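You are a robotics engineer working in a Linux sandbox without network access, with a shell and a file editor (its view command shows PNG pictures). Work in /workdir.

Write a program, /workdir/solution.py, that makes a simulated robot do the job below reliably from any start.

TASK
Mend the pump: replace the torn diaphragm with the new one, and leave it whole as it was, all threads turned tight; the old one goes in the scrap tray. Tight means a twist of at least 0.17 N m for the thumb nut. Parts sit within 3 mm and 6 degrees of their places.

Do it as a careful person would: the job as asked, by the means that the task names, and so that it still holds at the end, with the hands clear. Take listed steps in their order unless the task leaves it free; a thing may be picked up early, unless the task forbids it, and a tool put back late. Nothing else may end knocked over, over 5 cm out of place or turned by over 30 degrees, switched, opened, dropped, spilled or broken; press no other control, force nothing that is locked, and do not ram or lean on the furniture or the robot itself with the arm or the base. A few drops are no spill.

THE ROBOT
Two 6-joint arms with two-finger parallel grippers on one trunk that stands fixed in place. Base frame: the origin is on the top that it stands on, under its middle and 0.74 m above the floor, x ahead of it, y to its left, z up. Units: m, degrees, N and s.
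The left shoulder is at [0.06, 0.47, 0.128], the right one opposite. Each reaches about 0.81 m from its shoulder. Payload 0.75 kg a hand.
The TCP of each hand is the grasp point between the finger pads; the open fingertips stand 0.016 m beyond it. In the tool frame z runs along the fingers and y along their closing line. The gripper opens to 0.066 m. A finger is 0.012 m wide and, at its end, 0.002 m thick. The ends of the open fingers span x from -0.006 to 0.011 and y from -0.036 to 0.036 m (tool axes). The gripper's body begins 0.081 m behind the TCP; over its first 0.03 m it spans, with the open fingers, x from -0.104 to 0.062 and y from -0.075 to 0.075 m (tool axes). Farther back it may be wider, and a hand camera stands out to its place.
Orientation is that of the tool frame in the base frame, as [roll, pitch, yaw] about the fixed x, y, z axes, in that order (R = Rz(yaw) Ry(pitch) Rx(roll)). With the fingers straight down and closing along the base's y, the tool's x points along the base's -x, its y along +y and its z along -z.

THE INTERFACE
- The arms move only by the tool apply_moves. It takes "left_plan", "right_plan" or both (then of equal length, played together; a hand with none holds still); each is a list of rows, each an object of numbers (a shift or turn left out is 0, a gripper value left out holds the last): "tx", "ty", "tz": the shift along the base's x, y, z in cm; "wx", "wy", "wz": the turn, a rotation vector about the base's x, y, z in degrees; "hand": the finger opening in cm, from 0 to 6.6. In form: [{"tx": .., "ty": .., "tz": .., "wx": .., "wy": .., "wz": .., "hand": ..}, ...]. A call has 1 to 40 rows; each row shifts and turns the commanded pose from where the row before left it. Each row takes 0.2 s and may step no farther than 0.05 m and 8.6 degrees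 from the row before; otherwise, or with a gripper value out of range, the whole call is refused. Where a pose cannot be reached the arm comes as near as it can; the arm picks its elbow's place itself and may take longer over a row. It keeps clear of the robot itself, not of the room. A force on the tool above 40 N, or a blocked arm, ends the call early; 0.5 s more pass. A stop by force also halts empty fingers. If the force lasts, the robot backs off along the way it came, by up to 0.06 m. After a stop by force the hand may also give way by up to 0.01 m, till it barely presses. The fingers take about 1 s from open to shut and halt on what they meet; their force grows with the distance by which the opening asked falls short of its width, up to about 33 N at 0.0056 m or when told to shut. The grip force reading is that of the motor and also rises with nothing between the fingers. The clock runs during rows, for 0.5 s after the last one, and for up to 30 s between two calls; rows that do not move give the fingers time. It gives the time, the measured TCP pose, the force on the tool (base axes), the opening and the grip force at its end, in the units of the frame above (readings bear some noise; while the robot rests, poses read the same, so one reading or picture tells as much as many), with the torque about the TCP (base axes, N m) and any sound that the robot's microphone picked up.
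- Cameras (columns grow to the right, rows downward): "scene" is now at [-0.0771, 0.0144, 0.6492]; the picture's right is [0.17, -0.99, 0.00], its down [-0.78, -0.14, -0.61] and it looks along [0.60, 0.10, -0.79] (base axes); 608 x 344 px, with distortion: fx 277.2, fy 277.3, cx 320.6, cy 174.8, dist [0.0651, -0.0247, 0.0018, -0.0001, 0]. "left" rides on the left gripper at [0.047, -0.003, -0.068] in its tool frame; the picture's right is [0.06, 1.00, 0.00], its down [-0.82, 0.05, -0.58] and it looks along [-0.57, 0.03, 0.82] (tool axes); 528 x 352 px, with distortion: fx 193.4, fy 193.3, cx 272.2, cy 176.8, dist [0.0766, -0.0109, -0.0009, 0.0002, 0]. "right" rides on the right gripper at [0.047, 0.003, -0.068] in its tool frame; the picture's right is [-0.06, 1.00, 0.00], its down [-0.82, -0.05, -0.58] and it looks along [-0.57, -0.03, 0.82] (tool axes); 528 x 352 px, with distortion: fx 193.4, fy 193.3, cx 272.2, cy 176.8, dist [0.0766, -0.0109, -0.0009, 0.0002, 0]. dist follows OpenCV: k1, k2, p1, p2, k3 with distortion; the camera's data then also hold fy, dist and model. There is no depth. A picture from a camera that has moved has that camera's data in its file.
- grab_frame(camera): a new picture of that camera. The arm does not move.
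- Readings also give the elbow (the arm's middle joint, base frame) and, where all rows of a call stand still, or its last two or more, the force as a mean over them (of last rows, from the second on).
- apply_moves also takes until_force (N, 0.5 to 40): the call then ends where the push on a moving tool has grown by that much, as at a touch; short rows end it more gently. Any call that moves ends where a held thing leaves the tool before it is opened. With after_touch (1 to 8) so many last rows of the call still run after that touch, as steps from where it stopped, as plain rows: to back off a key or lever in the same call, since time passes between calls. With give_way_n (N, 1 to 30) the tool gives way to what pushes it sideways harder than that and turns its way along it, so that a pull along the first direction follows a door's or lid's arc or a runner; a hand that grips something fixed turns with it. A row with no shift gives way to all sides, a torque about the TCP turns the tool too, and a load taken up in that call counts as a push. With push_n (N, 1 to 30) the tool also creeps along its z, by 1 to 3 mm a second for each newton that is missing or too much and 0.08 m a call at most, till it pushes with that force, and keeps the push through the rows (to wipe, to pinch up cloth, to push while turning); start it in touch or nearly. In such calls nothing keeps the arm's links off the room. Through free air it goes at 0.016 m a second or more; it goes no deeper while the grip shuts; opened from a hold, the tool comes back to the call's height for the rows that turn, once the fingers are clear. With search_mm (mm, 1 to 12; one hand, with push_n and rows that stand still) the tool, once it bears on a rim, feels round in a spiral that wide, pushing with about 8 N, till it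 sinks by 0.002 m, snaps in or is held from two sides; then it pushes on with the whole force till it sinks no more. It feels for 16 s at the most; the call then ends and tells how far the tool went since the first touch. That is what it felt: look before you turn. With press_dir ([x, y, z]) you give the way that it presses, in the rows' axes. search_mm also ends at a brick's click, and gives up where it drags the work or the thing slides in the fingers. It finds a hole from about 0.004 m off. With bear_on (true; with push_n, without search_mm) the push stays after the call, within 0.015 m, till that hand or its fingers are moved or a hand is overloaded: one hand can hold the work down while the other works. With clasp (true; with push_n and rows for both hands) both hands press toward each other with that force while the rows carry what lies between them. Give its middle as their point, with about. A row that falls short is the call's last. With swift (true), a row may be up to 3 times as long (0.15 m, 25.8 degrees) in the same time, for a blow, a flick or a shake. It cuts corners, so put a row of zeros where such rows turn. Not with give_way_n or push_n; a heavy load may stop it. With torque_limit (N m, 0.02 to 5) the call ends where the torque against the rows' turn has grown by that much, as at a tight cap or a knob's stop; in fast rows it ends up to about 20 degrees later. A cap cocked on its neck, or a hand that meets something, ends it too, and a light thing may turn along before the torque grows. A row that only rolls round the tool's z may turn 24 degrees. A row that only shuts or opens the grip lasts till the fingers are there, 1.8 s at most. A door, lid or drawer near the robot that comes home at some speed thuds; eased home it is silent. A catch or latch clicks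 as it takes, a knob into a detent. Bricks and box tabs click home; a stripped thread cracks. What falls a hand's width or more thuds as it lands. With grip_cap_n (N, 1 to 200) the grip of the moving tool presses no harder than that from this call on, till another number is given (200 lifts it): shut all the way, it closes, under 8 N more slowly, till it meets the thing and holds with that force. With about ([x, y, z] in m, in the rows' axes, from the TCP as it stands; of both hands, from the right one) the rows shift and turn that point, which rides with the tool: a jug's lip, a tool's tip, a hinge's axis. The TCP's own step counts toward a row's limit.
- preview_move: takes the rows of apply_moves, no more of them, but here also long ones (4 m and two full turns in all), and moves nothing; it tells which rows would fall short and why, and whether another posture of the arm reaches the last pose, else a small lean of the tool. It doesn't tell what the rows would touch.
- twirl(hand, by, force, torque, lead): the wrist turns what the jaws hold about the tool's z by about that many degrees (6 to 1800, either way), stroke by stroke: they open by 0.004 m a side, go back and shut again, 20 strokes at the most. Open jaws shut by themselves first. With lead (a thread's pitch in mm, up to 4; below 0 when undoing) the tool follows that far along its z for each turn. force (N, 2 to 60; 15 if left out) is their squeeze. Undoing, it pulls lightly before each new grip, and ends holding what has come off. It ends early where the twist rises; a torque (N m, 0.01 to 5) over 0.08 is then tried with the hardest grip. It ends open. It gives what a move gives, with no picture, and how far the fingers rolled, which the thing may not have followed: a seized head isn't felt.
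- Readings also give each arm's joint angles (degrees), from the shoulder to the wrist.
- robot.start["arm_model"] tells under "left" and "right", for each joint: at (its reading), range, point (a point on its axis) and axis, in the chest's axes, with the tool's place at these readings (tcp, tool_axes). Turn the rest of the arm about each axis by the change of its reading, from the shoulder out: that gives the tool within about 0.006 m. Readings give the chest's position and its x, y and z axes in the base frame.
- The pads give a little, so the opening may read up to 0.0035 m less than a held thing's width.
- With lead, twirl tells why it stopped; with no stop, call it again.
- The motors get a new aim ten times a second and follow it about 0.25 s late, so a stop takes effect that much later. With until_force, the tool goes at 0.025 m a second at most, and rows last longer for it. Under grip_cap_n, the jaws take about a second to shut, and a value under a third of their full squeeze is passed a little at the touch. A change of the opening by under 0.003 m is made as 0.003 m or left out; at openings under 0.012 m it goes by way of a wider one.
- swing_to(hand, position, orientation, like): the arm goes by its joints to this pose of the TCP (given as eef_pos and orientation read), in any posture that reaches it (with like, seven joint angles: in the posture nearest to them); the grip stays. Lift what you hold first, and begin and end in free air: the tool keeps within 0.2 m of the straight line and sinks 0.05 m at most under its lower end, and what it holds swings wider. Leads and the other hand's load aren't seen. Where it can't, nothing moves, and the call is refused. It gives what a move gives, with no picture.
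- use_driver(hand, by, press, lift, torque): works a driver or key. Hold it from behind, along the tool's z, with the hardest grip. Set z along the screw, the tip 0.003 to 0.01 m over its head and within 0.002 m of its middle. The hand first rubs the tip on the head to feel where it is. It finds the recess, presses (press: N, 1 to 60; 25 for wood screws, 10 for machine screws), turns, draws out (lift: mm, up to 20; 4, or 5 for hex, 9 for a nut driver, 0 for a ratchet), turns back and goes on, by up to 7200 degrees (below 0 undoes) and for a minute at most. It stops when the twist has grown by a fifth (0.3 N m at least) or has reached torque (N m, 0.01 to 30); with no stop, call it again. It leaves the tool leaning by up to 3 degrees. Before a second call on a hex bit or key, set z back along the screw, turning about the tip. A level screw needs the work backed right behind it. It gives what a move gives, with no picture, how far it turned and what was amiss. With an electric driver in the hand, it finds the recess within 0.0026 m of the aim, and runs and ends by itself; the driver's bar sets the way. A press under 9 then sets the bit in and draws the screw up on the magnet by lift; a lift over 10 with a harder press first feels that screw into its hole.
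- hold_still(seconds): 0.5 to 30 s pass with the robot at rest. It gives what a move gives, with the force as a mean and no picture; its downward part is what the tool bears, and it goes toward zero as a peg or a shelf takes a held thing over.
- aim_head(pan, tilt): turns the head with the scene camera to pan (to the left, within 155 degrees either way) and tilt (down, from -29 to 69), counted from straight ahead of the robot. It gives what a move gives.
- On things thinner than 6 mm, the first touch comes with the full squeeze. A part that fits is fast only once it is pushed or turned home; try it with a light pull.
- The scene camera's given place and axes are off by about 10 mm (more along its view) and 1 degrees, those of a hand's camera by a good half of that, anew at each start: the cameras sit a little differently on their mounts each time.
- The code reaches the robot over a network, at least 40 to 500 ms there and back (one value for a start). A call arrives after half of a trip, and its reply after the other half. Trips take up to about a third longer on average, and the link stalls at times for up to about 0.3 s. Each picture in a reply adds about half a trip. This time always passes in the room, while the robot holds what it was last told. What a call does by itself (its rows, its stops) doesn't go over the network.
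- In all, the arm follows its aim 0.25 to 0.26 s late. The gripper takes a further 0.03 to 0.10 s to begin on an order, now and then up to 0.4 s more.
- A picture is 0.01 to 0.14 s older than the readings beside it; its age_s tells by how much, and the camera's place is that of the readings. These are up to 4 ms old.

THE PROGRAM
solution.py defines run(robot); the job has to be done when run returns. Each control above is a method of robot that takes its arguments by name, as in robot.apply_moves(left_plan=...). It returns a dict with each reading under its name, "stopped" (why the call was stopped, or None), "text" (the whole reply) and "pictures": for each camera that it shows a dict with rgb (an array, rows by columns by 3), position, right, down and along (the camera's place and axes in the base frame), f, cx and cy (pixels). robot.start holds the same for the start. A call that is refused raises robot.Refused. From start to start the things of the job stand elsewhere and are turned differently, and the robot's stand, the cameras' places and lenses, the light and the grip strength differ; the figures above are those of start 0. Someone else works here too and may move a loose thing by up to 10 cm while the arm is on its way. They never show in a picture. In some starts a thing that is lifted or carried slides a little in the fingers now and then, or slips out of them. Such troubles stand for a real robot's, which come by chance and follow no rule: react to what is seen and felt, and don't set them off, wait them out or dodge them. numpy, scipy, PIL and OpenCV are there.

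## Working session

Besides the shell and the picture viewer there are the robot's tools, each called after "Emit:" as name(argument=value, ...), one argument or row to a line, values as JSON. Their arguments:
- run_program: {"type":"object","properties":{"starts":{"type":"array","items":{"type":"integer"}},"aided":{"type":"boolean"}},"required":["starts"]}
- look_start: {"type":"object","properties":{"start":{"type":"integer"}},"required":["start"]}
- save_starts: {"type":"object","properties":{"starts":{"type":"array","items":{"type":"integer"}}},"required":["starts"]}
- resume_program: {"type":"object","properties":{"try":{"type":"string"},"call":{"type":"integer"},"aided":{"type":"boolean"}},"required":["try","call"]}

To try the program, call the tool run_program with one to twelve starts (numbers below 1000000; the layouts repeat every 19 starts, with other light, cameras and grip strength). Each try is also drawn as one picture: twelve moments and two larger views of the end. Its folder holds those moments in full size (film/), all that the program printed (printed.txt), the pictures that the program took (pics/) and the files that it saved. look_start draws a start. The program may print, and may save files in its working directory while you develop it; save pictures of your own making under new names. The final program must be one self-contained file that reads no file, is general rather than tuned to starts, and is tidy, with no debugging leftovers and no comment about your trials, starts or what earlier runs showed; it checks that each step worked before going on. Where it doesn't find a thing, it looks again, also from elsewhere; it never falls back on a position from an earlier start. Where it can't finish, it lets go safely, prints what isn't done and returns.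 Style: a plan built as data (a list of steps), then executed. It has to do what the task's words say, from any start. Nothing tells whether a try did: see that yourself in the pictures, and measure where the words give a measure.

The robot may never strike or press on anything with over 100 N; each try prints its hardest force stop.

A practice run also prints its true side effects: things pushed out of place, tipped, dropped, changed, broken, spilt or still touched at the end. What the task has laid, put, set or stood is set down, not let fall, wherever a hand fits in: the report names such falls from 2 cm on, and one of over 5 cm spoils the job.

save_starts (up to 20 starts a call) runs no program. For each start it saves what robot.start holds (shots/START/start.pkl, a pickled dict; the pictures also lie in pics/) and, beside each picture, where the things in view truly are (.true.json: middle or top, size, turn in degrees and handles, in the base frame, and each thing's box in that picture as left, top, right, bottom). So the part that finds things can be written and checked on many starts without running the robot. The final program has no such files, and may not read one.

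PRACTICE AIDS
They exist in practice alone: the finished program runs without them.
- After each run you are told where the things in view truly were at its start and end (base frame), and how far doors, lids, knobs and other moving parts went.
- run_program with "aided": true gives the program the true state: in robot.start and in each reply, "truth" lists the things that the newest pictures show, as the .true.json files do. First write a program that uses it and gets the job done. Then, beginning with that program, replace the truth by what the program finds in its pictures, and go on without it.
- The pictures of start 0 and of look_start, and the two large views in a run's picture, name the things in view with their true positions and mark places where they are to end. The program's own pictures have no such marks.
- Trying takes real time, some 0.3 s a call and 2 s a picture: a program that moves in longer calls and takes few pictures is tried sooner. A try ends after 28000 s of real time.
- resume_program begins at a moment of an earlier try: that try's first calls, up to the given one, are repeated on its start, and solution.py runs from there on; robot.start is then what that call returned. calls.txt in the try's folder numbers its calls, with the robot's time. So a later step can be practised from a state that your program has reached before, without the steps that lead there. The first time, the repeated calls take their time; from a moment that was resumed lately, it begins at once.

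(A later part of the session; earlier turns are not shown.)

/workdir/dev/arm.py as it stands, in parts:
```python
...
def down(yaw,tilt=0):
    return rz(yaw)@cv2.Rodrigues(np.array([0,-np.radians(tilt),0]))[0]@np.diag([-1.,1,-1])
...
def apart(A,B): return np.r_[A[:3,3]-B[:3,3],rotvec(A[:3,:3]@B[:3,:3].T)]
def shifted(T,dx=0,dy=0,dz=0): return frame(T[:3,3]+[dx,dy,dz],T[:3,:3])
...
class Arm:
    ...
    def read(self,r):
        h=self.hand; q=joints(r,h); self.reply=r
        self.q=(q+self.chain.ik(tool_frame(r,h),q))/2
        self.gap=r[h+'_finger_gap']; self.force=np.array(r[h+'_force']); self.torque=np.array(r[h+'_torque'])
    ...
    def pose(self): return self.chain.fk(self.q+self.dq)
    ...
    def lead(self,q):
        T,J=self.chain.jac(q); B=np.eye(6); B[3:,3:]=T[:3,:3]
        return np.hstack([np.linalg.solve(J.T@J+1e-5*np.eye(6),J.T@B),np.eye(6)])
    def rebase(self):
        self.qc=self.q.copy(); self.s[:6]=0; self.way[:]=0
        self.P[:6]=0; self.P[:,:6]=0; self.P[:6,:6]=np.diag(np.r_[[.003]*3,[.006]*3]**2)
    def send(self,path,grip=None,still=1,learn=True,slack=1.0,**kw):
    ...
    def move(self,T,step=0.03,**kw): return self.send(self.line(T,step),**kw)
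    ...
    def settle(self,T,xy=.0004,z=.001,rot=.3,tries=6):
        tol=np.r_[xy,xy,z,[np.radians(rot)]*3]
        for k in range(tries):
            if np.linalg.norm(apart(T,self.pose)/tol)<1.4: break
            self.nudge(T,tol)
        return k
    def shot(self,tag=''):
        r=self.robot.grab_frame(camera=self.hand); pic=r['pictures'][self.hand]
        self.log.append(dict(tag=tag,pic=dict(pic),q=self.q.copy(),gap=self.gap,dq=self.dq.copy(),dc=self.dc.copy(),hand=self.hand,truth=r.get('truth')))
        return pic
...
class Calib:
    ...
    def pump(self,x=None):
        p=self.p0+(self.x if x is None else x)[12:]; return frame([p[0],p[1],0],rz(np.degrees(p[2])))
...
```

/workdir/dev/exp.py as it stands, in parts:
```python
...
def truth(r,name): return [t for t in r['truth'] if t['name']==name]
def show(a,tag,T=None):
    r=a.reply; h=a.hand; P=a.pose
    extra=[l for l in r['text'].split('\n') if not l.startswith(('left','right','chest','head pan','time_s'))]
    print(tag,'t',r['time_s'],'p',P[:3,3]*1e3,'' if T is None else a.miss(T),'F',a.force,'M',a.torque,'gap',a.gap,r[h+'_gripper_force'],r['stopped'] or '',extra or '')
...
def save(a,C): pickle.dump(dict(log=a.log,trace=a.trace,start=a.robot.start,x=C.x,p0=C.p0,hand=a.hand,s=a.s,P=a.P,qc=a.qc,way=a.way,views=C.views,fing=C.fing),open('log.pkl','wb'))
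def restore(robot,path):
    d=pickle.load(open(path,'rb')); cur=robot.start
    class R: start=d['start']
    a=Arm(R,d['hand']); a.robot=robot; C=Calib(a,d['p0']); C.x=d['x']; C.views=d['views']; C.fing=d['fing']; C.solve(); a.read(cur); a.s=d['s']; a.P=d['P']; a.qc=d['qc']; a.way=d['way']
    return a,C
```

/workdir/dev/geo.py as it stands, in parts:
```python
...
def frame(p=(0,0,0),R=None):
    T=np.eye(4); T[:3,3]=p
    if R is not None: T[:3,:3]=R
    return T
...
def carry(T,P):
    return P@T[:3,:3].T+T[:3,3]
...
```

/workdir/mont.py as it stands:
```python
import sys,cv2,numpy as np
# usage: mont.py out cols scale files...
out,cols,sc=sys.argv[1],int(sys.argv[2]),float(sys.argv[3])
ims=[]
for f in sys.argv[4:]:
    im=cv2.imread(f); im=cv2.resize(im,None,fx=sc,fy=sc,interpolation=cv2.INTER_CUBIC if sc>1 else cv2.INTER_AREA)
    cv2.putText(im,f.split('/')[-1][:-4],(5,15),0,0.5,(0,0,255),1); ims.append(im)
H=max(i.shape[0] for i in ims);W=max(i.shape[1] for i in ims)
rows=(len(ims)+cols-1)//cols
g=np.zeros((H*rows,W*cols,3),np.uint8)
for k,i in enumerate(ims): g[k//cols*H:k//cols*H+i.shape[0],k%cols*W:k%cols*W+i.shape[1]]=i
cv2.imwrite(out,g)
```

View /workdir/start0/pics/000_scene.png

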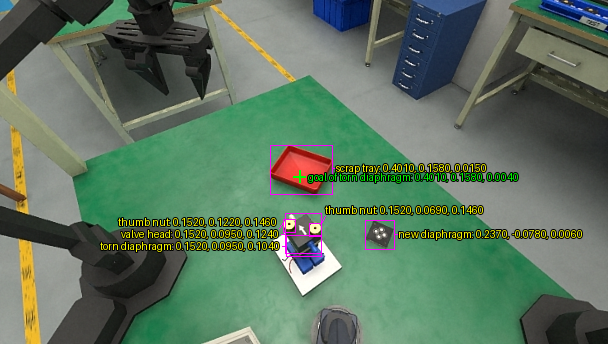

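```bash
cd /workdir; cat > solution.py <<'EOF'
import sys; sys.path.insert(0,'/workdir/dev')
from exp import *
def tr(a,name): print('    ',[(t['centre'],t['yaw'],t['tilt']) for t in truth(a.log[-1],name)])
def run(robot):
    a,C=restore(robot,'/workdir/runs/007_start0/log.pkl'); a.rebase()
    try:
        P=C.pump(); n=carry(P,np.array([.0185,.0185,0])); 
        yaw=np.degrees(np.arctan2(-a.pose[1,0],-a.pose[0,0])); print('yaw',yaw)
        T=frame(n+[0,0,.163],down(yaw))
        a.move(T,still=2); show(a,'move',T); a.settle(T); show(a,'settle',T); a.shot('pre')
        a.send([],grip=0,still=7,grip_cap_n=15); show(a,'grip',T); a.shot('grip'); tr(a,'thumb nut')
        for k in range(4):
            a.move(shifted(T,dz=.004*(k+1)),still=3); show(a,'lift',T); a.shot('lift'); tr(a,'thumb nut')
    finally: save(a,C)
EOF
```

```text
(no output)
```

Emit:
resume_program(
  try="007_start0",
  call=23,
  aided=true,
)

```text
start 0: the program ran to its end; ended at 262 s after 15 calls; force stops 0; side effects: mend nut1 is still touched; picture: runs/009_start0/film.png
truly, at the start (base frame, m): new diaphragm middle [0.237, -0.078, 0.006], turned 163.0 degrees; valve head middle [0.152, 0.095, 0.124], turned 45.0 degrees; thumb nut middle [0.152, 0.069, 0.146], turned 45.0 degrees; thumb nut middle [0.152, 0.122, 0.146], turned 45.0 degrees; torn diaphragm middle [0.152, 0.095, 0.104], turned 45.0 degrees; mend scrap top [0.401, 0.158, 0.004], turned 76.0 degrees; scrap tray middle [0.401, 0.158, 0.015], turned 76.0 degrees
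truly, at the end (base frame, m): new diaphragm middle [0.237, -0.078, 0.006], turned 163.0 degrees; valve head middle [0.152, 0.095, 0.124], turned 45.0 degrees; thumb nut middle [0.152, 0.069, 0.146], turned 45.0 degrees; thumb nut middle [0.152, 0.122, 0.169], turned 1.0 degrees; torn diaphragm middle [0.152, 0.095, 0.104], turned 45.0 degrees; mend scrap top [0.401, 0.158, 0.004], turned 76.0 degrees; scrap tray middle [0.401, 0.158, 0.015], turned 76.0 degrees; repair leaflet middle [-0.219, 0.074, 0.133], turned 51.0 degrees
yaw 72.35932530889687
move t 248.7 p [152.66 119.42 167.56] [ 0.41 -1.84  4.56 -0.64 -0.37  0.45] F [ 1.6 -5.2  1.1] M [0.14 0.02 0.01] gap 0.0353 0.1  
settle t 252.3 p [152.14 121.45 162.03] [-0.1   0.18 -0.97 -0.11 -0.22 -0.01] F [ 0.2 -0.9  0.5] M [ 0.13  0.03 -0.01] gap 0.0353 0.1  
grip t 255.2 p [152.02 121.2  161.07] [-0.22 -0.06 -1.93 -0.12 -0.26 -0.01] F [ 0.6 -0.2  5.3] M [ 0.05  0.02 -0.03] gap 0.0224 12.0  
     [([0.152, 0.069, 0.146], 45.0, 0), ([0.152, 0.122, 0.151], 1.0, 0)]
lift t 256.8 p [152.19 120.17 167.64] [-0.05 -1.1   4.64 -0.05 -0.11  0.01] F [-0.4  1.  -3.7] M [-0.13 -0.02 -0.03] gap 0.0224 12.7  
     [([0.152, 0.069, 0.146], 45.0, 0), ([0.152, 0.121, 0.158], 1.0, 0)]
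lift t 258.3 p [152.53 120.81 170.35] [ 0.29 -0.45  7.35 -0.05 -0.11  0.01] F [-1.   0.5 -2.8] M [-0.1  -0.09 -0.01] gap 0.0224 12.3  
     [([0.152, 0.069, 0.146], 45.0, 0), ([0.152, 0.122, 0.16], 1.0, 0)]
lift t 259.9 p [152.4  121.07 175.9 ] [ 0.16 -0.19 12.9  -0.1  -0.13  0.02] F [ 0.4 -0.4 -3.4] M [-0.09  0.   -0.03] gap 0.0224 12.0  
     [([0.152, 0.069, 0.146], 45.0, 0), ([0.152, 0.122, 0.166], 1.0, 0)]
lift t 261.4 p [152.35 121.44 178.59] [ 0.1   0.17 15.59 -0.05 -0.11  0.02] F [ 0.2 -1.3 -3. ] M [-0.11  0.01  0.  ] gap 0.0224 12.7  
     [([0.152, 0.069, 0.146], 45.0, 0), ([0.152, 0.122, 0.169], 1.0, 0)]
```

```bash
cd /workdir/runs; cat 009_start0/calls.txt | tail -18; ls 009_start0 009_start0/pics; python3 ../mont.py /tmp/m.png 2 1.5 $(ls 009_start0/pics/*left.png | sed -n '1p;2p;4p;6p')
```

```text
21 170.5 s grab_frame
22 247.2 s twirl
23 247.3 s grab_frame
24 248.7 s apply_moves
25 249.9 s apply_moves
26 251.1 s apply_moves
27 252.3 s apply_moves
28 252.4 s grab_frame
29 255.2 s apply_moves
30 255.3 s grab_frame
31 256.8 s apply_moves
32 256.9 s grab_frame
33 258.3 s apply_moves
34 258.4 s grab_frame
35 259.9 s apply_moves
36 260.0 s grab_frame
37 261.4 s apply_moves
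38 261.5 s grab_frame
009_start0:
calls.txt
film
film.png
log.pkl
pics
printed.txt
solution.py

009_start0/pics:
031_left.json
031_left.png
036_left.json
036_left.png
038_left.json
038_left.png
040_left.json
040_left.png
042_left.json
042_left.png
044_left.json
044_left.png
047_left.json
047_left.png
```

View /tmp/m.png

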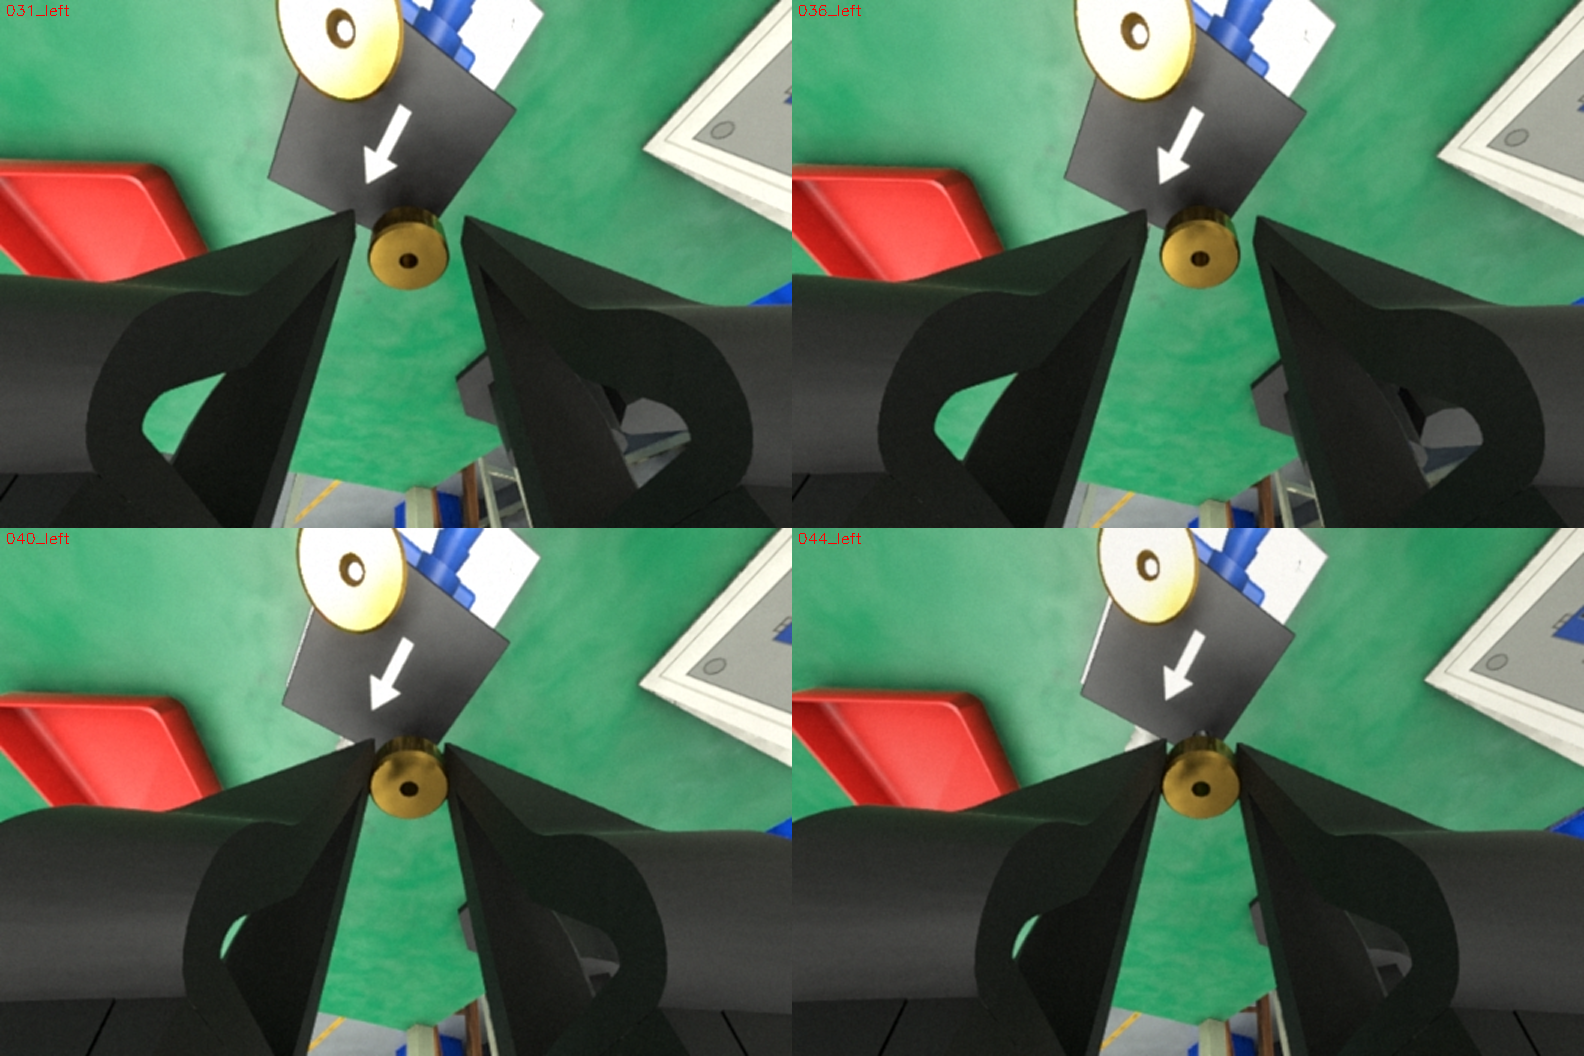

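```bash
cd /workdir; cat >> dev/exp.py <<'EOF'
def tr(a,name,shot=None):
    if shot is not None: a.shot(shot)
    print('    ',name,[(t['centre'],t['yaw'],t['tilt']) for t in truth(a.log[-1],name)])
def hand_yaw(a): return np.degrees(np.arctan2(-a.pose[1,0],-a.pose[0,0]))
def go(a,T,tag='',settle=False,**kw):
    a.move(T,still=2,**kw)
    if settle: a.settle(T)
    if tag: show(a,tag,T)
def raw(a,rows,**kw):
    r=a.robot.apply_moves(**{a.hand+'_plan':rows},**kw); a.read(r); return r
def roll_rows(a,deg,step=23.5):
    z=a.chain.fk(a.qc)[:3,2]; n=int(np.ceil(abs(deg)/step)); w=z*deg/n
    return [dict(wx=w[0],wy=w[1],wz=w[2]) for _ in range(n)]
EOF
cat > solution.py <<'EOF'
import sys; sys.path.insert(0,'/workdir/dev')
from exp import *
def run(robot):
    a,C=restore(robot,'/workdir/runs/009_start0/log.pkl')
    try:
        P=C.pump(); n=carry(P,np.array([.0185,.0185,0])); n2=carry(P,np.array([-.0185,-.0185,0]))
        y=-76
        go(a,frame(n+[0,0,.2],down(hand_yaw(a))))
        go(a,frame(n+[0,0,.2],down(0)));go(a,frame(n+[0,0,.2],down(y)),'turned'); tr(a,'thumb nut','over')
        go(a,frame(n+[0,.03,.18],down(y)),'back'); tr(a,'thumb nut','over')
        p=np.array([.22,.22,0])
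        go(a,frame(p+[0,0,.2],down(y))); go(a,frame(p+[0,0,.03],down(y)),'low'); tr(a,'thumb nut','low')
        go(a,frame(p+[0,0,.0175],down(y)),'down'); tr(a,'thumb nut','down')
        a.send([],grip=.034,still=4); show(a,'open'); tr(a,'thumb nut','open')
        go(a,frame(p+[0,0,.06],down(y))); tr(a,'thumb nut','parked')
        go(a,frame(p+[0,0,.2],down(y))); go(a,frame(n2+[0,0,.2],down(y)),'over2'); a.shot('over2')
        go(a,frame(n2+[0,0,.17],down(y)),'over2',True); a.shot('over2')
        go(a,frame(n2+[0,0,.159],down(y)),'at2',True); a.shot('at2')
        print('q',np.degrees(a.q))
        # roll to start
        q=a.q.copy(); 
        def roll_to(deg):
            n=int(np.ceil(abs(deg-np.degrees(a.q[5]))/23)); return [np.r_[a.q[:5],a.q[5]+(np.radians(deg)-a.q[5])*(k+1)/n] for k in range(n)]
        qc0=a.qc.copy()
        r=raw(a,roll_rows(a,140-np.degrees(a.q[5]))+[dict(tx=0)]); show(a,'rolled'); print('q',np.degrees(a.q))
        for k in range(9):
            r=raw(a,[dict(hand=0)]*3+roll_rows(a,-280)+[dict(tx=0)]*2,grip_cap_n=200 if k==0 else 15); show(a,'stroke'); print('q',np.degrees(a.q))
            tr(a,'thumb nut','stroke')
            if k==8: break
            r=raw(a,[dict(hand=3.2),dict(tx=0)]+roll_rows(a,280)); show(a,'back')
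    finally: save(a,C)
EOF
```

```text
(no output)
```

Emit:
resume_program(
  try="009_start0",
  call=38,
  aided=true,
)

```text
start 0: the program ran to its end; ended at 371 s after 53 calls; force stops 0; side effects: mend head is still touched; mend nut0 is still touched; picture: runs/010_start0/film.png
truly, at the start (base frame, m): new diaphragm middle [0.237, -0.078, 0.006], turned 163.0 degrees; valve head middle [0.152, 0.095, 0.124], turned 45.0 degrees; thumb nut middle [0.152, 0.069, 0.146], turned 45.0 degrees; thumb nut middle [0.152, 0.122, 0.146], turned 45.0 degrees; torn diaphragm middle [0.152, 0.095, 0.104], turned 45.0 degrees; mend scrap top [0.401, 0.158, 0.004], turned 76.0 degrees; scrap tray middle [0.401, 0.158, 0.015], turned 76.0 degrees
truly, at the end (base frame, m): new diaphragm middle [0.237, -0.078, 0.006], turned 163.0 degrees; valve head middle [0.151, 0.095, 0.124], turned 45.0 degrees; thumb nut middle [0.152, 0.069, 0.152], turned 8.0 degrees; thumb nut middle [0.217, 0.221, 0.009], turned -147.0 degrees; torn diaphragm middle [0.151, 0.095, 0.104], turned 45.0 degrees; scrap tray middle [0.401, 0.158, 0.015], turned 76.0 degrees; repair leaflet middle [-0.219, 0.074, 0.133], turned 51.0 degrees
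 p [151.95  69.58 155.3 ]  F [ 0.7 -0.1 10.7] M [ 0.19  0.16 -0.02] gap 0.0224 15.2  
q [ 76.2   10.13  91.5    0.32  78.53 141.69]
     thumb nut [([0.152, 0.069, 0.148], -120.0, 0), ([0.217, 0.221, 0.009], -147.0, 0)]
back t 312.9 p [145.73  67.68 154.73]  F [-4.2 -1.9  9.7] M [0.25 0.06 0.15] gap 0.0327 0.0  
stroke t 317.6 p [152.81  71.86 155.2 ]  F [-0.9  5.   8.3] M [ 0.11  0.15 -0.05] gap 0.0224 13.5  
q [ 76.07  10.11  91.53   0.19  79.08 141.58]
     thumb nut [([0.152, 0.069, 0.148], 137.0, 0), ([0.217, 0.221, 0.009], -147.0, 0)]
back t 321.7 p [149.96  68.8  154.53]  F [-1.6 -1.   6.9] M [0.26 0.07 0.02] gap 0.0327 0.7  
stroke t 326.3 p [151.1   68.24 155.01]  F [-0.7 -2.4  9.2] M [0.12 0.12 0.  ] gap 0.022 15.6  
q [ 76.24  10.32  91.3    0.58  78.5  141.61]
     thumb nut [([0.152, 0.069, 0.149], 62.0, 0), ([0.217, 0.221, 0.009], -147.0, 0)]
back t 330.5 p [148.29  68.44 154.17]  F [-2.2 -1.3  5.9] M [0.22 0.02 0.09] gap 0.0323 0.5  
stroke t 335.1 p [151.79  69.84 154.67]  F [-0.4  0.5 10.4] M [ 0.17  0.09 -0.03] gap 0.0228 12.5  
q [ 76.18  10.32  91.35   0.39  78.83 141.37]
     thumb nut [([0.152, 0.069, 0.149], -18.0, 0), ([0.217, 0.221, 0.009], -147.0, 0)]
back t 339.7 p [148.34  68.47 154.43]  F [-1.8 -1.4  6.3] M [0.23 0.05 0.11] gap 0.0319 0.4  
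stroke t 344.3 p [152.51  71.11 154.8 ]  F [-1.2  3.3  9.6] M [ 0.2   0.02 -0.03] gap 0.0224 13.3  
q [ 76.1   10.3   91.34   0.28  79.15 141.3 ]
     thumb nut [([0.152, 0.069, 0.15], -115.0, 0), ([0.217, 0.221, 0.009], -147.0, 0)]
back t 348.9 p [150.48  68.58 154.39]  F [-2.1 -1.1  8.4] M [0.26 0.03 0.09] gap 0.0323 0.2  
stroke t 353.5 p [151.45  68.62 154.85]  F [ 0.4 -2.4  7.3] M [ 0.12  0.16 -0.02] gap 0.0224 14.8  
q [ 76.23  10.38  91.23   0.46  78.68 141.62]
     thumb nut [([0.152, 0.069, 0.151], 170.0, 0), ([0.217, 0.221, 0.009], -147.0, 0)]
back t 357.7 p [147.86  67.89 154.42]  F [-2.3 -2.3  6.4] M [0.24 0.05 0.04] gap 0.0323 0.1  
stroke t 362.5 p [150.99  67.31 154.55]  F [-0.2 -5.1  7.9] M [ 0.19  0.06 -0.04] gap 0.0217 16.2  
q [ 76.33  10.61  90.97   0.46  78.71 141.52]
     thumb nut [([0.152, 0.07, 0.151], 94.0, 1), ([0.217, 0.221, 0.009], -147.0, 0)]
back t 366.6 p [147.7   68.4  154.52]  F [-2.8 -2.7  8.7] M [0.26 0.03 0.05] gap 0.0315 0.0  
stroke t 371.2 p [152.13  69.76 154.64]  F [-0.7 -0.8  6.2] M [ 0.18  0.12 -0.01] gap 0.0217 16.9  
q [ 76.24  10.22  91.5    0.17  78.59 141.56]
     thumb nut [([0.152, 0.069, 0.152], 8.0, 1), ([0.217, 0.221, 0.009], -147.0, 0)]
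```

```bash
cd /workdir/runs; head -32 010_start0/printed.txt | cut -c1-250; ls 010_start0/pics | head -30
```

```text
turned t 269.7 p [153.46 121.7  199.37] [ 1.21  0.44 -0.63  0.41 -0.08 -0.15] F [ 1.2 -2.8  0. ] M [ 0.01 -0.04  0.03] gap 0.0224 12.9  
     thumb nut [([0.152, 0.069, 0.146], 45.0, 0), ([0.153, 0.122, 0.189], -148.0, 0)]
back t 271.2 p [151.4  151.54 180.71] [-0.84  0.28  0.71 -0.18  0.01  0.14] F [ 0.4 -4.4  1.2] M [ 0.1   0.   -0.02] gap 0.0224 11.8  
     thumb nut [([0.152, 0.069, 0.146], 45.0, 0), ([0.151, 0.152, 0.171], -147.0, 1)]
low t 275.4 p [220.37 222.39  31.17] [ 0.37  2.39  1.17 -0.21 -0.16 -0.22] F [ 0.7 -0.6  1.1] M [0.12 0.1  0.  ] gap 0.0224 12.0  
     thumb nut [([0.152, 0.069, 0.146], 45.0, 0), ([0.218, 0.224, 0.021], -148.0, 1)]
down t 276.8 p [219.58 219.77  18.83] [-0.42 -0.23  1.33  0.31  0.    0.35] F [-0.4  2.9 12.3] M [0.12 0.09 0.05] gap 0.0224 12.5  
     thumb nut [([0.152, 0.069, 0.146], 45.0, 0), ([0.217, 0.221, 0.009], -147.0, 0)]
open t 279.8 p [219.57 219.67  18.59]  F [ 0.8 -2.   1.6] M [ 0.09  0.05 -0.03] gap 0.0342 0.1  
     thumb nut [([0.152, 0.069, 0.146], 45.0, 0), ([0.217, 0.221, 0.009], -147.0, 0)]
     thumb nut [([0.152, 0.069, 0.146], 45.0, 0), ([0.217, 0.221, 0.009], -147.0, 0)]
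over2 t 285.7 p [151.61  69.25 196.51] [-0.42  0.31 -3.49  0.35  0.34 -0.02] F [-1.   5.6 -2. ] M [-0.12 -0.03 -0.03] gap 0.0342 0.1  
over2 t 291.9 p [151.72  68.68 170.11] [-0.31 -0.25  0.11 -0.18 -0.04  0.09] F [ 0.4 -4.8  0.1] M [-0.09 -0.07 -0.01] gap 0.0342 0.0  
at2 t 293.2 p [152.09  69.25 159.93] [ 0.06  0.31  0.93  0.13 -0.02  0.08] F [ 0.  -0.7  2.3] M [0.07 0.01 0.01] gap 0.0342 0.1  
q [76.1  11.2  89.09  0.52 81.68  0.79]
rolled t 295.4 p [148.38  68.82 154.38]  F [-3.5 -0.4  8.7] M [0.35 0.01 0.16] gap 0.0346 0.9  
q [  77.32   10.91   90.6    -0.97   79.83 -136.67]
stroke t 299.6 p [151.7   68.73 155.11]  F [-0.1 -0.5 11.1] M [ 0.28  0.15 -0.01] gap 0.022 32.7  
q [ 76.22  10.29  91.32   0.4   78.57 141.41]
     thumb nut [([0.152, 0.069, 0.147], -43.0, 0), ([0.217, 0.221, 0.009], -147.0, 0)]
back t 303.8 p [147.69  67.5  154.83]  F [-2.9 -2.1  9.8] M [0.3  0.   0.15] gap 0.0319 0.1  
stroke t 308.4 p [151.95  69.58 155.3 ]  F [ 0.7 -0.1 10.7] M [ 0.19  0.16 -0.02] gap 0.0224 15.2  
q [ 76.2   10.13  91.5    0.32  78.53 141.69]
     thumb nut [([0.152, 0.069, 0.148], -120.0, 0), ([0.217, 0.221, 0.009], -147.0, 0)]
back t 312.9 p [145.73  67.68 154.73]  F [-4.2 -1.9  9.7] M [0.25 0.06 0.15] gap 0.0327 0.0  
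stroke t 317.6 p [152.81  71.86 155.2 ]  F [-0.9  5.   8.3] M [ 0.11  0.15 -0.05] gap 0.0224 13.5  
q [ 76.07  10.11  91.53   0.19  79.08 141.58]
     thumb nut [([0.152, 0.069, 0.148], 137.0, 0), ([0.217, 0.221, 0.009], -147.0, 0)]
back t 321.7 p [149.96  68.8  154.53]  F [-1.6 -1.   6.9] M [0.26 0.07 0.02] gap 0.0327 0.7  
stroke t 326.3 p [151.1   68.24 155.01]  F [-0.7 -2.4  9.2] M [0.12 0.12 0.  ] gap 0.022 15.6  
q [ 76.24  10.32  91.3    0.58  78.5  141.61]
     thumb nut [([0.152, 0.069, 0.149], 62.0, 0), ([0.217, 0.221, 0.009], -147.0, 0)]
048_left.json
048_left.png
052_left.json
052_left.png
054_left.json
054_left.png
058_left.json
058_left.png
060_left.json
060_left.png
062_left.json
062_left.png
064_left.json
064_left.png
067_left.json
067_left.png
074_left.json
074_left.png
076_left.json
076_left.png
079_left.json
079_left.png
083_left.json
083_left.png
086_left.json
086_left.png
090_left.json
090_left.png
093_left.json
093_left.png
```

```bash
cd /workdir; cat > solution.py <<'EOF'
import sys; sys.path.insert(0,'/workdir/dev')
from exp import *
def swing(a,qc):
    T=a.chain.fk(qc); like=np.insert(np.degrees(qc),2,0)
    r=a.robot.swing_to(hand=a.hand,position=T[:3,3].tolist(),orientation=Rot.from_matrix(T[:3,:3]).as_euler('xyz',degrees=True).tolist(),like=like.tolist()); a.read(r); a.qc=qc.copy(); return r
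def centre(a):
    qc=a.q+a.lead(a.q)@a.s[:12]; e=apart(a.chain.fk(qc),a.chain.fk(a.qc)); a.qc=qc
    raw(a,[dict(zip(('tx','ty','tz','wx','wy','wz'),np.r_[e[:3]*100,np.degrees(e[3:])].tolist())),dict(tx=0)])
def st(a,tag): print(tag,a.reply['time_s'],'p',a.pose[:3,3]*1e3,'qc-q',np.degrees(a.qc-a.q),'q',np.degrees(a.q),'F',a.force,a.torque)
def run(robot):
    a=Arm(robot,'left')
    print(robot.preview_move(left_plan=[dict(tx=0)]))
    T=frame([.152,.069,.22],down(-76))
    go(a,T,'go'); go(a,shifted(T,dz=.02),'up'); go(a,T,'go',True); st(a,'settled'); print(a.s[:6]*1e3,np.degrees(a.s[6:]))
    print(robot.preview_move(left_plan=[dict(tx=1)])['text'])
    centre(a); st(a,'centred')
    for d in (140,-70,-70,-70,-70,280,-280,280,-280,140):
        raw(a,roll_rows(a,d)+[dict(tx=0)]*2); a.qc[5]-=np.radians(d); st(a,'roll')
    r=swing(a,a.q); print(r['text'].split('head pan')[1]); st(a,'swing')
    for d in (140,-70,-70,-70,-70,280,-280,280,-280,140):
        raw(a,roll_rows(a,d)+[dict(tx=0)]*2); a.qc[5]-=np.radians(d); st(a,'roll')
    q=a.q+np.radians([2,2,2,2,2,2]); r=swing(a,q); st(a,'swing+')
    q=a.q-np.radians([2,2,2,2,2,2]); r=swing(a,q); st(a,'swing-')
EOF
```

```text
(no output)
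```

Emit:
run_program(
  starts=[0],
  aided=true,
)

```text
start 0: the program ran to its end; ended at 62 s after 32 calls; force stops 0; side effects: none; picture: runs/011_start0/film.png
truly, at the start (base frame, m): new diaphragm middle [0.237, -0.078, 0.006], turned 163.0 degrees; valve head middle [0.152, 0.095, 0.124], turned 45.0 degrees; thumb nut middle [0.152, 0.069, 0.146], turned 45.0 degrees; thumb nut middle [0.152, 0.122, 0.146], turned 45.0 degrees; torn diaphragm middle [0.152, 0.095, 0.104], turned 45.0 degrees; mend scrap top [0.401, 0.158, 0.004], turned 76.0 degrees; scrap tray middle [0.401, 0.158, 0.015], turned 76.0 degrees
truly, at the end (base frame, m): new diaphragm middle [0.237, -0.078, 0.006], turned 163.0 degrees; valve head middle [0.152, 0.095, 0.124], turned 45.0 degrees; thumb nut middle [0.152, 0.122, 0.146], turned 45.0 degrees; torn diaphragm middle [0.152, 0.095, 0.104], turned 45.0 degrees; mend scrap top [0.401, 0.158, 0.004], turned 76.0 degrees; scrap tray middle [0.401, 0.158, 0.015], turned 76.0 degrees; repair leaflet middle [-0.219, 0.074, 0.133], turned 51.0 degrees
10.23   78.08   -0.6    92.69 -138.51] F [-1.   4.  -2.6] [-0.08  0.05  0.02]
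roll 33.0 p [151.82  70.16 219.46] qc-q [-0.42 -0.7  -0.19  0.68 -0.12 -0.42] q [ 77.59  10.19  78.62  -1.03  91.58 141.5 ] F [0.9 1.  0.1] [-0.11  0.04 -0.02]
roll 35.2 p [150.54  69.83 219.76] qc-q [-0.14 -0.73 -0.09 -0.25 -0.23 -0.37] q [77.32 10.22 78.52 -0.1  91.69  1.44] F [-0.5  0.  -1. ] [-0.13 -0.05  0.02]
, tilt: [9.9, 52.2]
swing 36.1 p [150.61  69.7  219.1 ] qc-q [ 0.01 -0.1   0.01 -0.   -0.01  0.01] q [77.31 10.31 78.52 -0.09 91.7   1.44] F [0.3 0.5 1.5] [-0.02 -0.02 -0.02]
roll 38.3 p [150.34  69.84 217.13] qc-q [-0.02 -0.26 -0.15 -0.    0.03 -0.27] q [  77.34   10.48   78.67   -0.09   91.66 -138.29] F [ 0.6 -1.4  0.7] [0.03 0.   0.02]
roll 39.9 p [150.3   69.93 216.67] qc-q [-0.01 -0.29 -0.2  -0.03  0.03  0.39] q [ 77.33  10.51  78.72  -0.07  91.66 -68.94] F [ 0.  -1.7  3.6] [ 0.08 -0.04 -0.01]
roll 41.5 p [150.35  69.84 216.52] qc-q [ 0.02 -0.33 -0.17 -0.1   0.    0.27] q [77.29 10.55 78.69  0.01 91.68  1.17] F [-0.1 -0.1  1.5] [ 0.05  0.01 -0.02]
roll 43.1 p [149.73  69.95 216.11] qc-q [ 0.02 -0.34 -0.24 -0.26  0.    0.27] q [77.3  10.56 78.76  0.16 91.68 71.18] F [-0.2  1.6  0.6] [-0.03 -0.01  0.01]
roll 44.7 p [150.45  69.52 215.13] qc-q [ 0.02 -0.36 -0.39 -0.09  0.31  0.07] q [ 77.3   10.58  78.91  -0.01  91.37 141.38] F [-0.3  0.1  1.5] [0.07 0.03 0.  ]
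roll 48.1 p [150.68  70.95 214.8 ] qc-q [-0.09 -0.46 -0.33  0.3  -0.17 -0.38] q [  77.41   10.68   78.85   -0.4    91.86 -138.17] F [0.1 0.9 0.5] [ 0.07 -0.02  0.01]
roll 51.5 p [150.39  69.04 214.68] qc-q [ 0.02 -0.5  -0.28 -0.14  0.28  0.12] q [ 77.29  10.72  78.8    0.05  91.41 141.32] F [ 0.8 -1.7  2.2] [0.14 0.06 0.  ]
roll 54.9 p [150.82  69.2  213.82] qc-q [-0.16 -0.57 -0.35  0.38  0.3  -0.46] q [  77.48   10.79   78.87   -0.47   91.39 -138.1 ] F [ 1.1 -1.6  2.4] [0.08 0.05 0.01]
roll 58.3 p [150.31  69.5  214.44] qc-q [ 0.09 -0.61 -0.18 -0.28  0.    0.43] q [ 77.23  10.83  78.71   0.18  91.68 141.01] F [ 0.9 -1.1  1.2] [ 0.07  0.06 -0.02]
roll 60.5 p [150.66  71.3  214.46] qc-q [ 0.12 -0.62 -0.18 -0.12 -0.5   0.07] q [77.2  10.84 78.7   0.02 92.19  1.38] F [-1.4  2.9 -1.8] [-0.01 -0.02 -0.02]
swing+ 61.4 p [130.04  76.67 191.5 ] qc-q [ 0.11 -0.05  0.19  0.36  0.41 -0.03] q [79.1  12.89 80.51  1.66 93.78  3.41] F [-0.5 -0.9  1. ] [-0.09 -0.08  0.  ]
swing- 62.2 p [150.61  70.5  197.01] qc-q [-0.19 -2.06 -0.66 -0.25 -0.52 -0.2 ] q [77.28 12.95 79.18 -0.09 92.31  1.61] F [-0.6  1.1 -2.1] [0.06 0.01 0.03]
```

```bash
cd /workdir/runs; cat $(ls -d */ | tail -1)printed.txt | cut -c1-260
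```

```text
{'stopped': None, 'text': 'every row is in reach', 'every row is in reach': '', 'truth': [{'name': 'new diaphragm', 'centre': [0.237, -0.078, 0.006], 'size': [0.054, 0.054, 0.012], 'yaw': 163.0, 'tilt': 0, 'foot_top_z': [0.0, 0.012]}, {'name': 'valve head', 'c
go t 3.5 p [150.35  69.24 214.52] [-1.65  0.24 -5.48  0.56  0.55 -0.18] F [-0.8  5.  -2. ] M [ 0.09 -0.01 -0.03] gap 0.0661 0.0  
up t 4.7 p [151.13  68.27 238.95] [-0.87 -0.73 -1.05  0.1   0.13  0.17] F [ 0.   0.4 -2.9] M [-0.09 -0.04  0.  ] gap 0.0661 0.1  
go t 9.5 p [151.87  69.28 219.25] [-0.13  0.28 -0.75  0.22  0.05 -0.13] F [ 0.6 -3.4  0.5] M [ 0.   -0.01  0.01] gap 0.0661 0.0  
settled 9.5 p [151.87  69.28 219.25] qc-q [ 0.17 -1.8  -0.09 -0.2  -0.2   0.26] q [77.11 10.28 78.54  0.   91.46  0.94] F [ 0.6 -3.4  0.5] [ 0.   -0.01  0.01]
[ 0.36  1.55  3.34 -6.89 -6.12 -0.82] [-0.03 -0.27 -0.19  0.05 -0.1   0.01  0.15  0.98  0.35  0.15  0.17  0.07]
every row is in reach
centred 10.6 p [151.91  68.96 219.3 ] qc-q [ 0.06 -0.78 -0.11 -0.35  0.09  0.14] q [77.11 10.27 78.54 -0.   91.37  0.94] F [ 0.2 -2.7  0. ] [ 0.04 -0.04  0.01]
roll 12.8 p [151.03  72.1  222.08] qc-q [ 0.04 -0.78  0.41 -0.34 -1.32 -0.48] q [  77.14   10.27   78.02   -0.01   92.78 -138.44] F [-1.8  4.9 -2.7] [-0.13  0.    0.06]
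roll 14.4 p [151.01  70.52 222.43] qc-q [ 0.04 -0.83  0.55 -0.45 -1.05  0.27] q [ 77.13  10.32  77.88   0.1   92.51 -69.19] F [-0.1  1.1 -1.2] [-0.07 -0.06  0.  ]
roll 16.1 p [151.34  69.59 219.81] qc-q [ 0.05 -0.74 -0.07 -0.45 -0.14 -0.02] q [77.12 10.23 78.5   0.1  91.6   1.1 ] F [ 2.  -2.7  1.5] [0.07 0.03 0.05]
roll 17.7 p [151.14  69.66 219.77] qc-q [-0.31 -0.72 -0.11  0.25 -0.11 -0.03] q [77.49 10.21 78.54 -0.6  91.57 71.11] F [ 1.3 -4.   1.6] [ 0.13 -0.01  0.03]
roll 19.3 p [151.66  71.02 219.98] qc-q [-0.41 -0.73 -0.06  0.67 -0.51 -0.11] q [ 77.58  10.22  78.49  -1.02  91.97 141.19] F [-0.8  2.3 -1.7] [-0.12 -0.04 -0.02]
roll 22.8 p [152.05  72.17 222.33] qc-q [-0.06 -0.71  0.36  0.16 -1.19 -0.42] q [  77.24   10.19   78.07   -0.51   92.65 -138.5 ] F [-0.9  3.2 -1.2] [-0.09  0.    0.05]
roll 26.2 p [151.28  70.92 220.29] qc-q [-0.42 -0.72 -0.01  0.58 -0.55 -0.32] q [ 77.59  10.21  78.44  -0.93  92.01 141.4 ] F [ 0.2  1.6 -1.4] [-0.13 -0.06 -0.02]
roll 29.6 p [151.68  72.19 222.03] qc-q [-0.15 -0.74  0.35  0.25 -1.23 -0.41] q [  77.33   10.23   78.08   -0.6    92.69 -138.51] F [-1.   4.  -2.6] [-0.08  0.05  0.02]
roll 33.0 p [151.82  70.16 219.46] qc-q [-0.42 -0.7  -0.19  0.68 -0.12 -0.42] q [ 77.59  10.19  78.62  -1.03  91.58 141.5 ] F [0.9 1.  0.1] [-0.11  0.04 -0.02]
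roll 35.2 p [150.54  69.83 219.76] qc-q [-0.14 -0.73 -0.09 -0.25 -0.23 -0.37] q [77.32 10.22 78.52 -0.1  91.69  1.44] F [-0.5  0.  -1. ] [-0.13 -0.05  0.02]
, tilt: [9.9, 52.2]
swing 36.1 p [150.61  69.7  219.1 ] qc-q [ 0.01 -0.1   0.01 -0.   -0.01  0.01] q [77.31 10.31 78.52 -0.09 91.7   1.44] F [0.3 0.5 1.5] [-0.02 -0.02 -0.02]
roll 38.3 p [150.34  69.84 217.13] qc-q [-0.02 -0.26 -0.15 -0.    0.03 -0.27] q [  77.34   10.48   78.67   -0.09   91.66 -138.29] F [ 0.6 -1.4  0.7] [0.03 0.   0.02]
roll 39.9 p [150.3   69.93 216.67] qc-q [-0.01 -0.29 -0.2  -0.03  0.03  0.39] q [ 77.33  10.51  78.72  -0.07  91.66 -68.94] F [ 0.  -1.7  3.6] [ 0.08 -0.04 -0.01]
roll 41.5 p [150.35  69.84 216.52] qc-q [ 0.02 -0.33 -0.17 -0.1   0.    0.27] q [77.29 10.55 78.69  0.01 91.68  1.17] F [-0.1 -0.1  1.5] [ 0.05  0.01 -0.02]
roll 43.1 p [149.73  69.95 216.11] qc-q [ 0.02 -0.34 -0.24 -0.26  0.    0.27] q [77.3  10.56 78.76  0.16 91.68 71.18] F [-0.2  1.6  0.6] [-0.03 -0.01  0.01]
roll 44.7 p [150.45  69.52 215.13] qc-q [ 0.02 -0.36 -0.39 -0.09  0.31  0.07] q [ 77.3   10.58  78.91  -0.01  91.37 141.38] F [-0.3  0.1  1.5] [0.07 0.03 0.  ]
roll 48.1 p [150.68  70.95 214.8 ] qc-q [-0.09 -0.46 -0.33  0.3  -0.17 -0.38] q [  77.41   10.68   78.85   -0.4    91.86 -138.17] F [0.1 0.9 0.5] [ 0.07 -0.02  0.01]
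roll 51.5 p [150.39  69.04 214.68] qc-q [ 0.02 -0.5  -0.28 -0.14  0.28  0.12] q [ 77.29  10.72  78.8    0.05  91.41 141.32] F [ 0.8 -1.7  2.2] [0.14 0.06 0.  ]
roll 54.9 p [150.82  69.2  213.82] qc-q [-0.16 -0.57 -0.35  0.38  0.3  -0.46] q [  77.48   10.79   78.87   -0.47   91.39 -138.1 ] F [ 1.1 -1.6  2.4] [0.08 0.05 0.01]
roll 58.3 p [150.31  69.5  214.44] qc-q [ 0.09 -0.61 -0.18 -0.28  0.    0.43] q [ 77.23  10.83  78.71   0.18  91.68 141.01] F [ 0.9 -1.1  1.2] [ 0.07  0.06 -0.02]
roll 60.5 p [150.66  71.3  214.46] qc-q [ 0.12 -0.62 -0.18 -0.12 -0.5   0.07] q [77.2  10.84 78.7   0.02 92.19  1.38] F [-1.4  2.9 -1.8] [-0.01 -0.02 -0.02]
swing+ 61.4 p [130.04  76.67 191.5 ] qc-q [ 0.11 -0.05  0.19  0.36  0.41 -0.03] q [79.1  12.89 80.51  1.66 93.78  3.41] F [-0.5 -0.9  1. ] [-0.09 -0.08  0.  ]
swing- 62.2 p [150.61  70.5  197.01] qc-q [-0.19 -2.06 -0.66 -0.25 -0.52 -0.2 ] q [77.28 12.95 79.18 -0.09 92.31  1.61] F [-0.6  1.1 -2.1] [0.06 0.01 0.03]
```

```bash
cd /workdir/runs; python3 ../mont.py /tmp/m.png 2 1.5 010_start0/pics/0{52,54,58,64,67,74}_left.png
```

```text
(no output)
```

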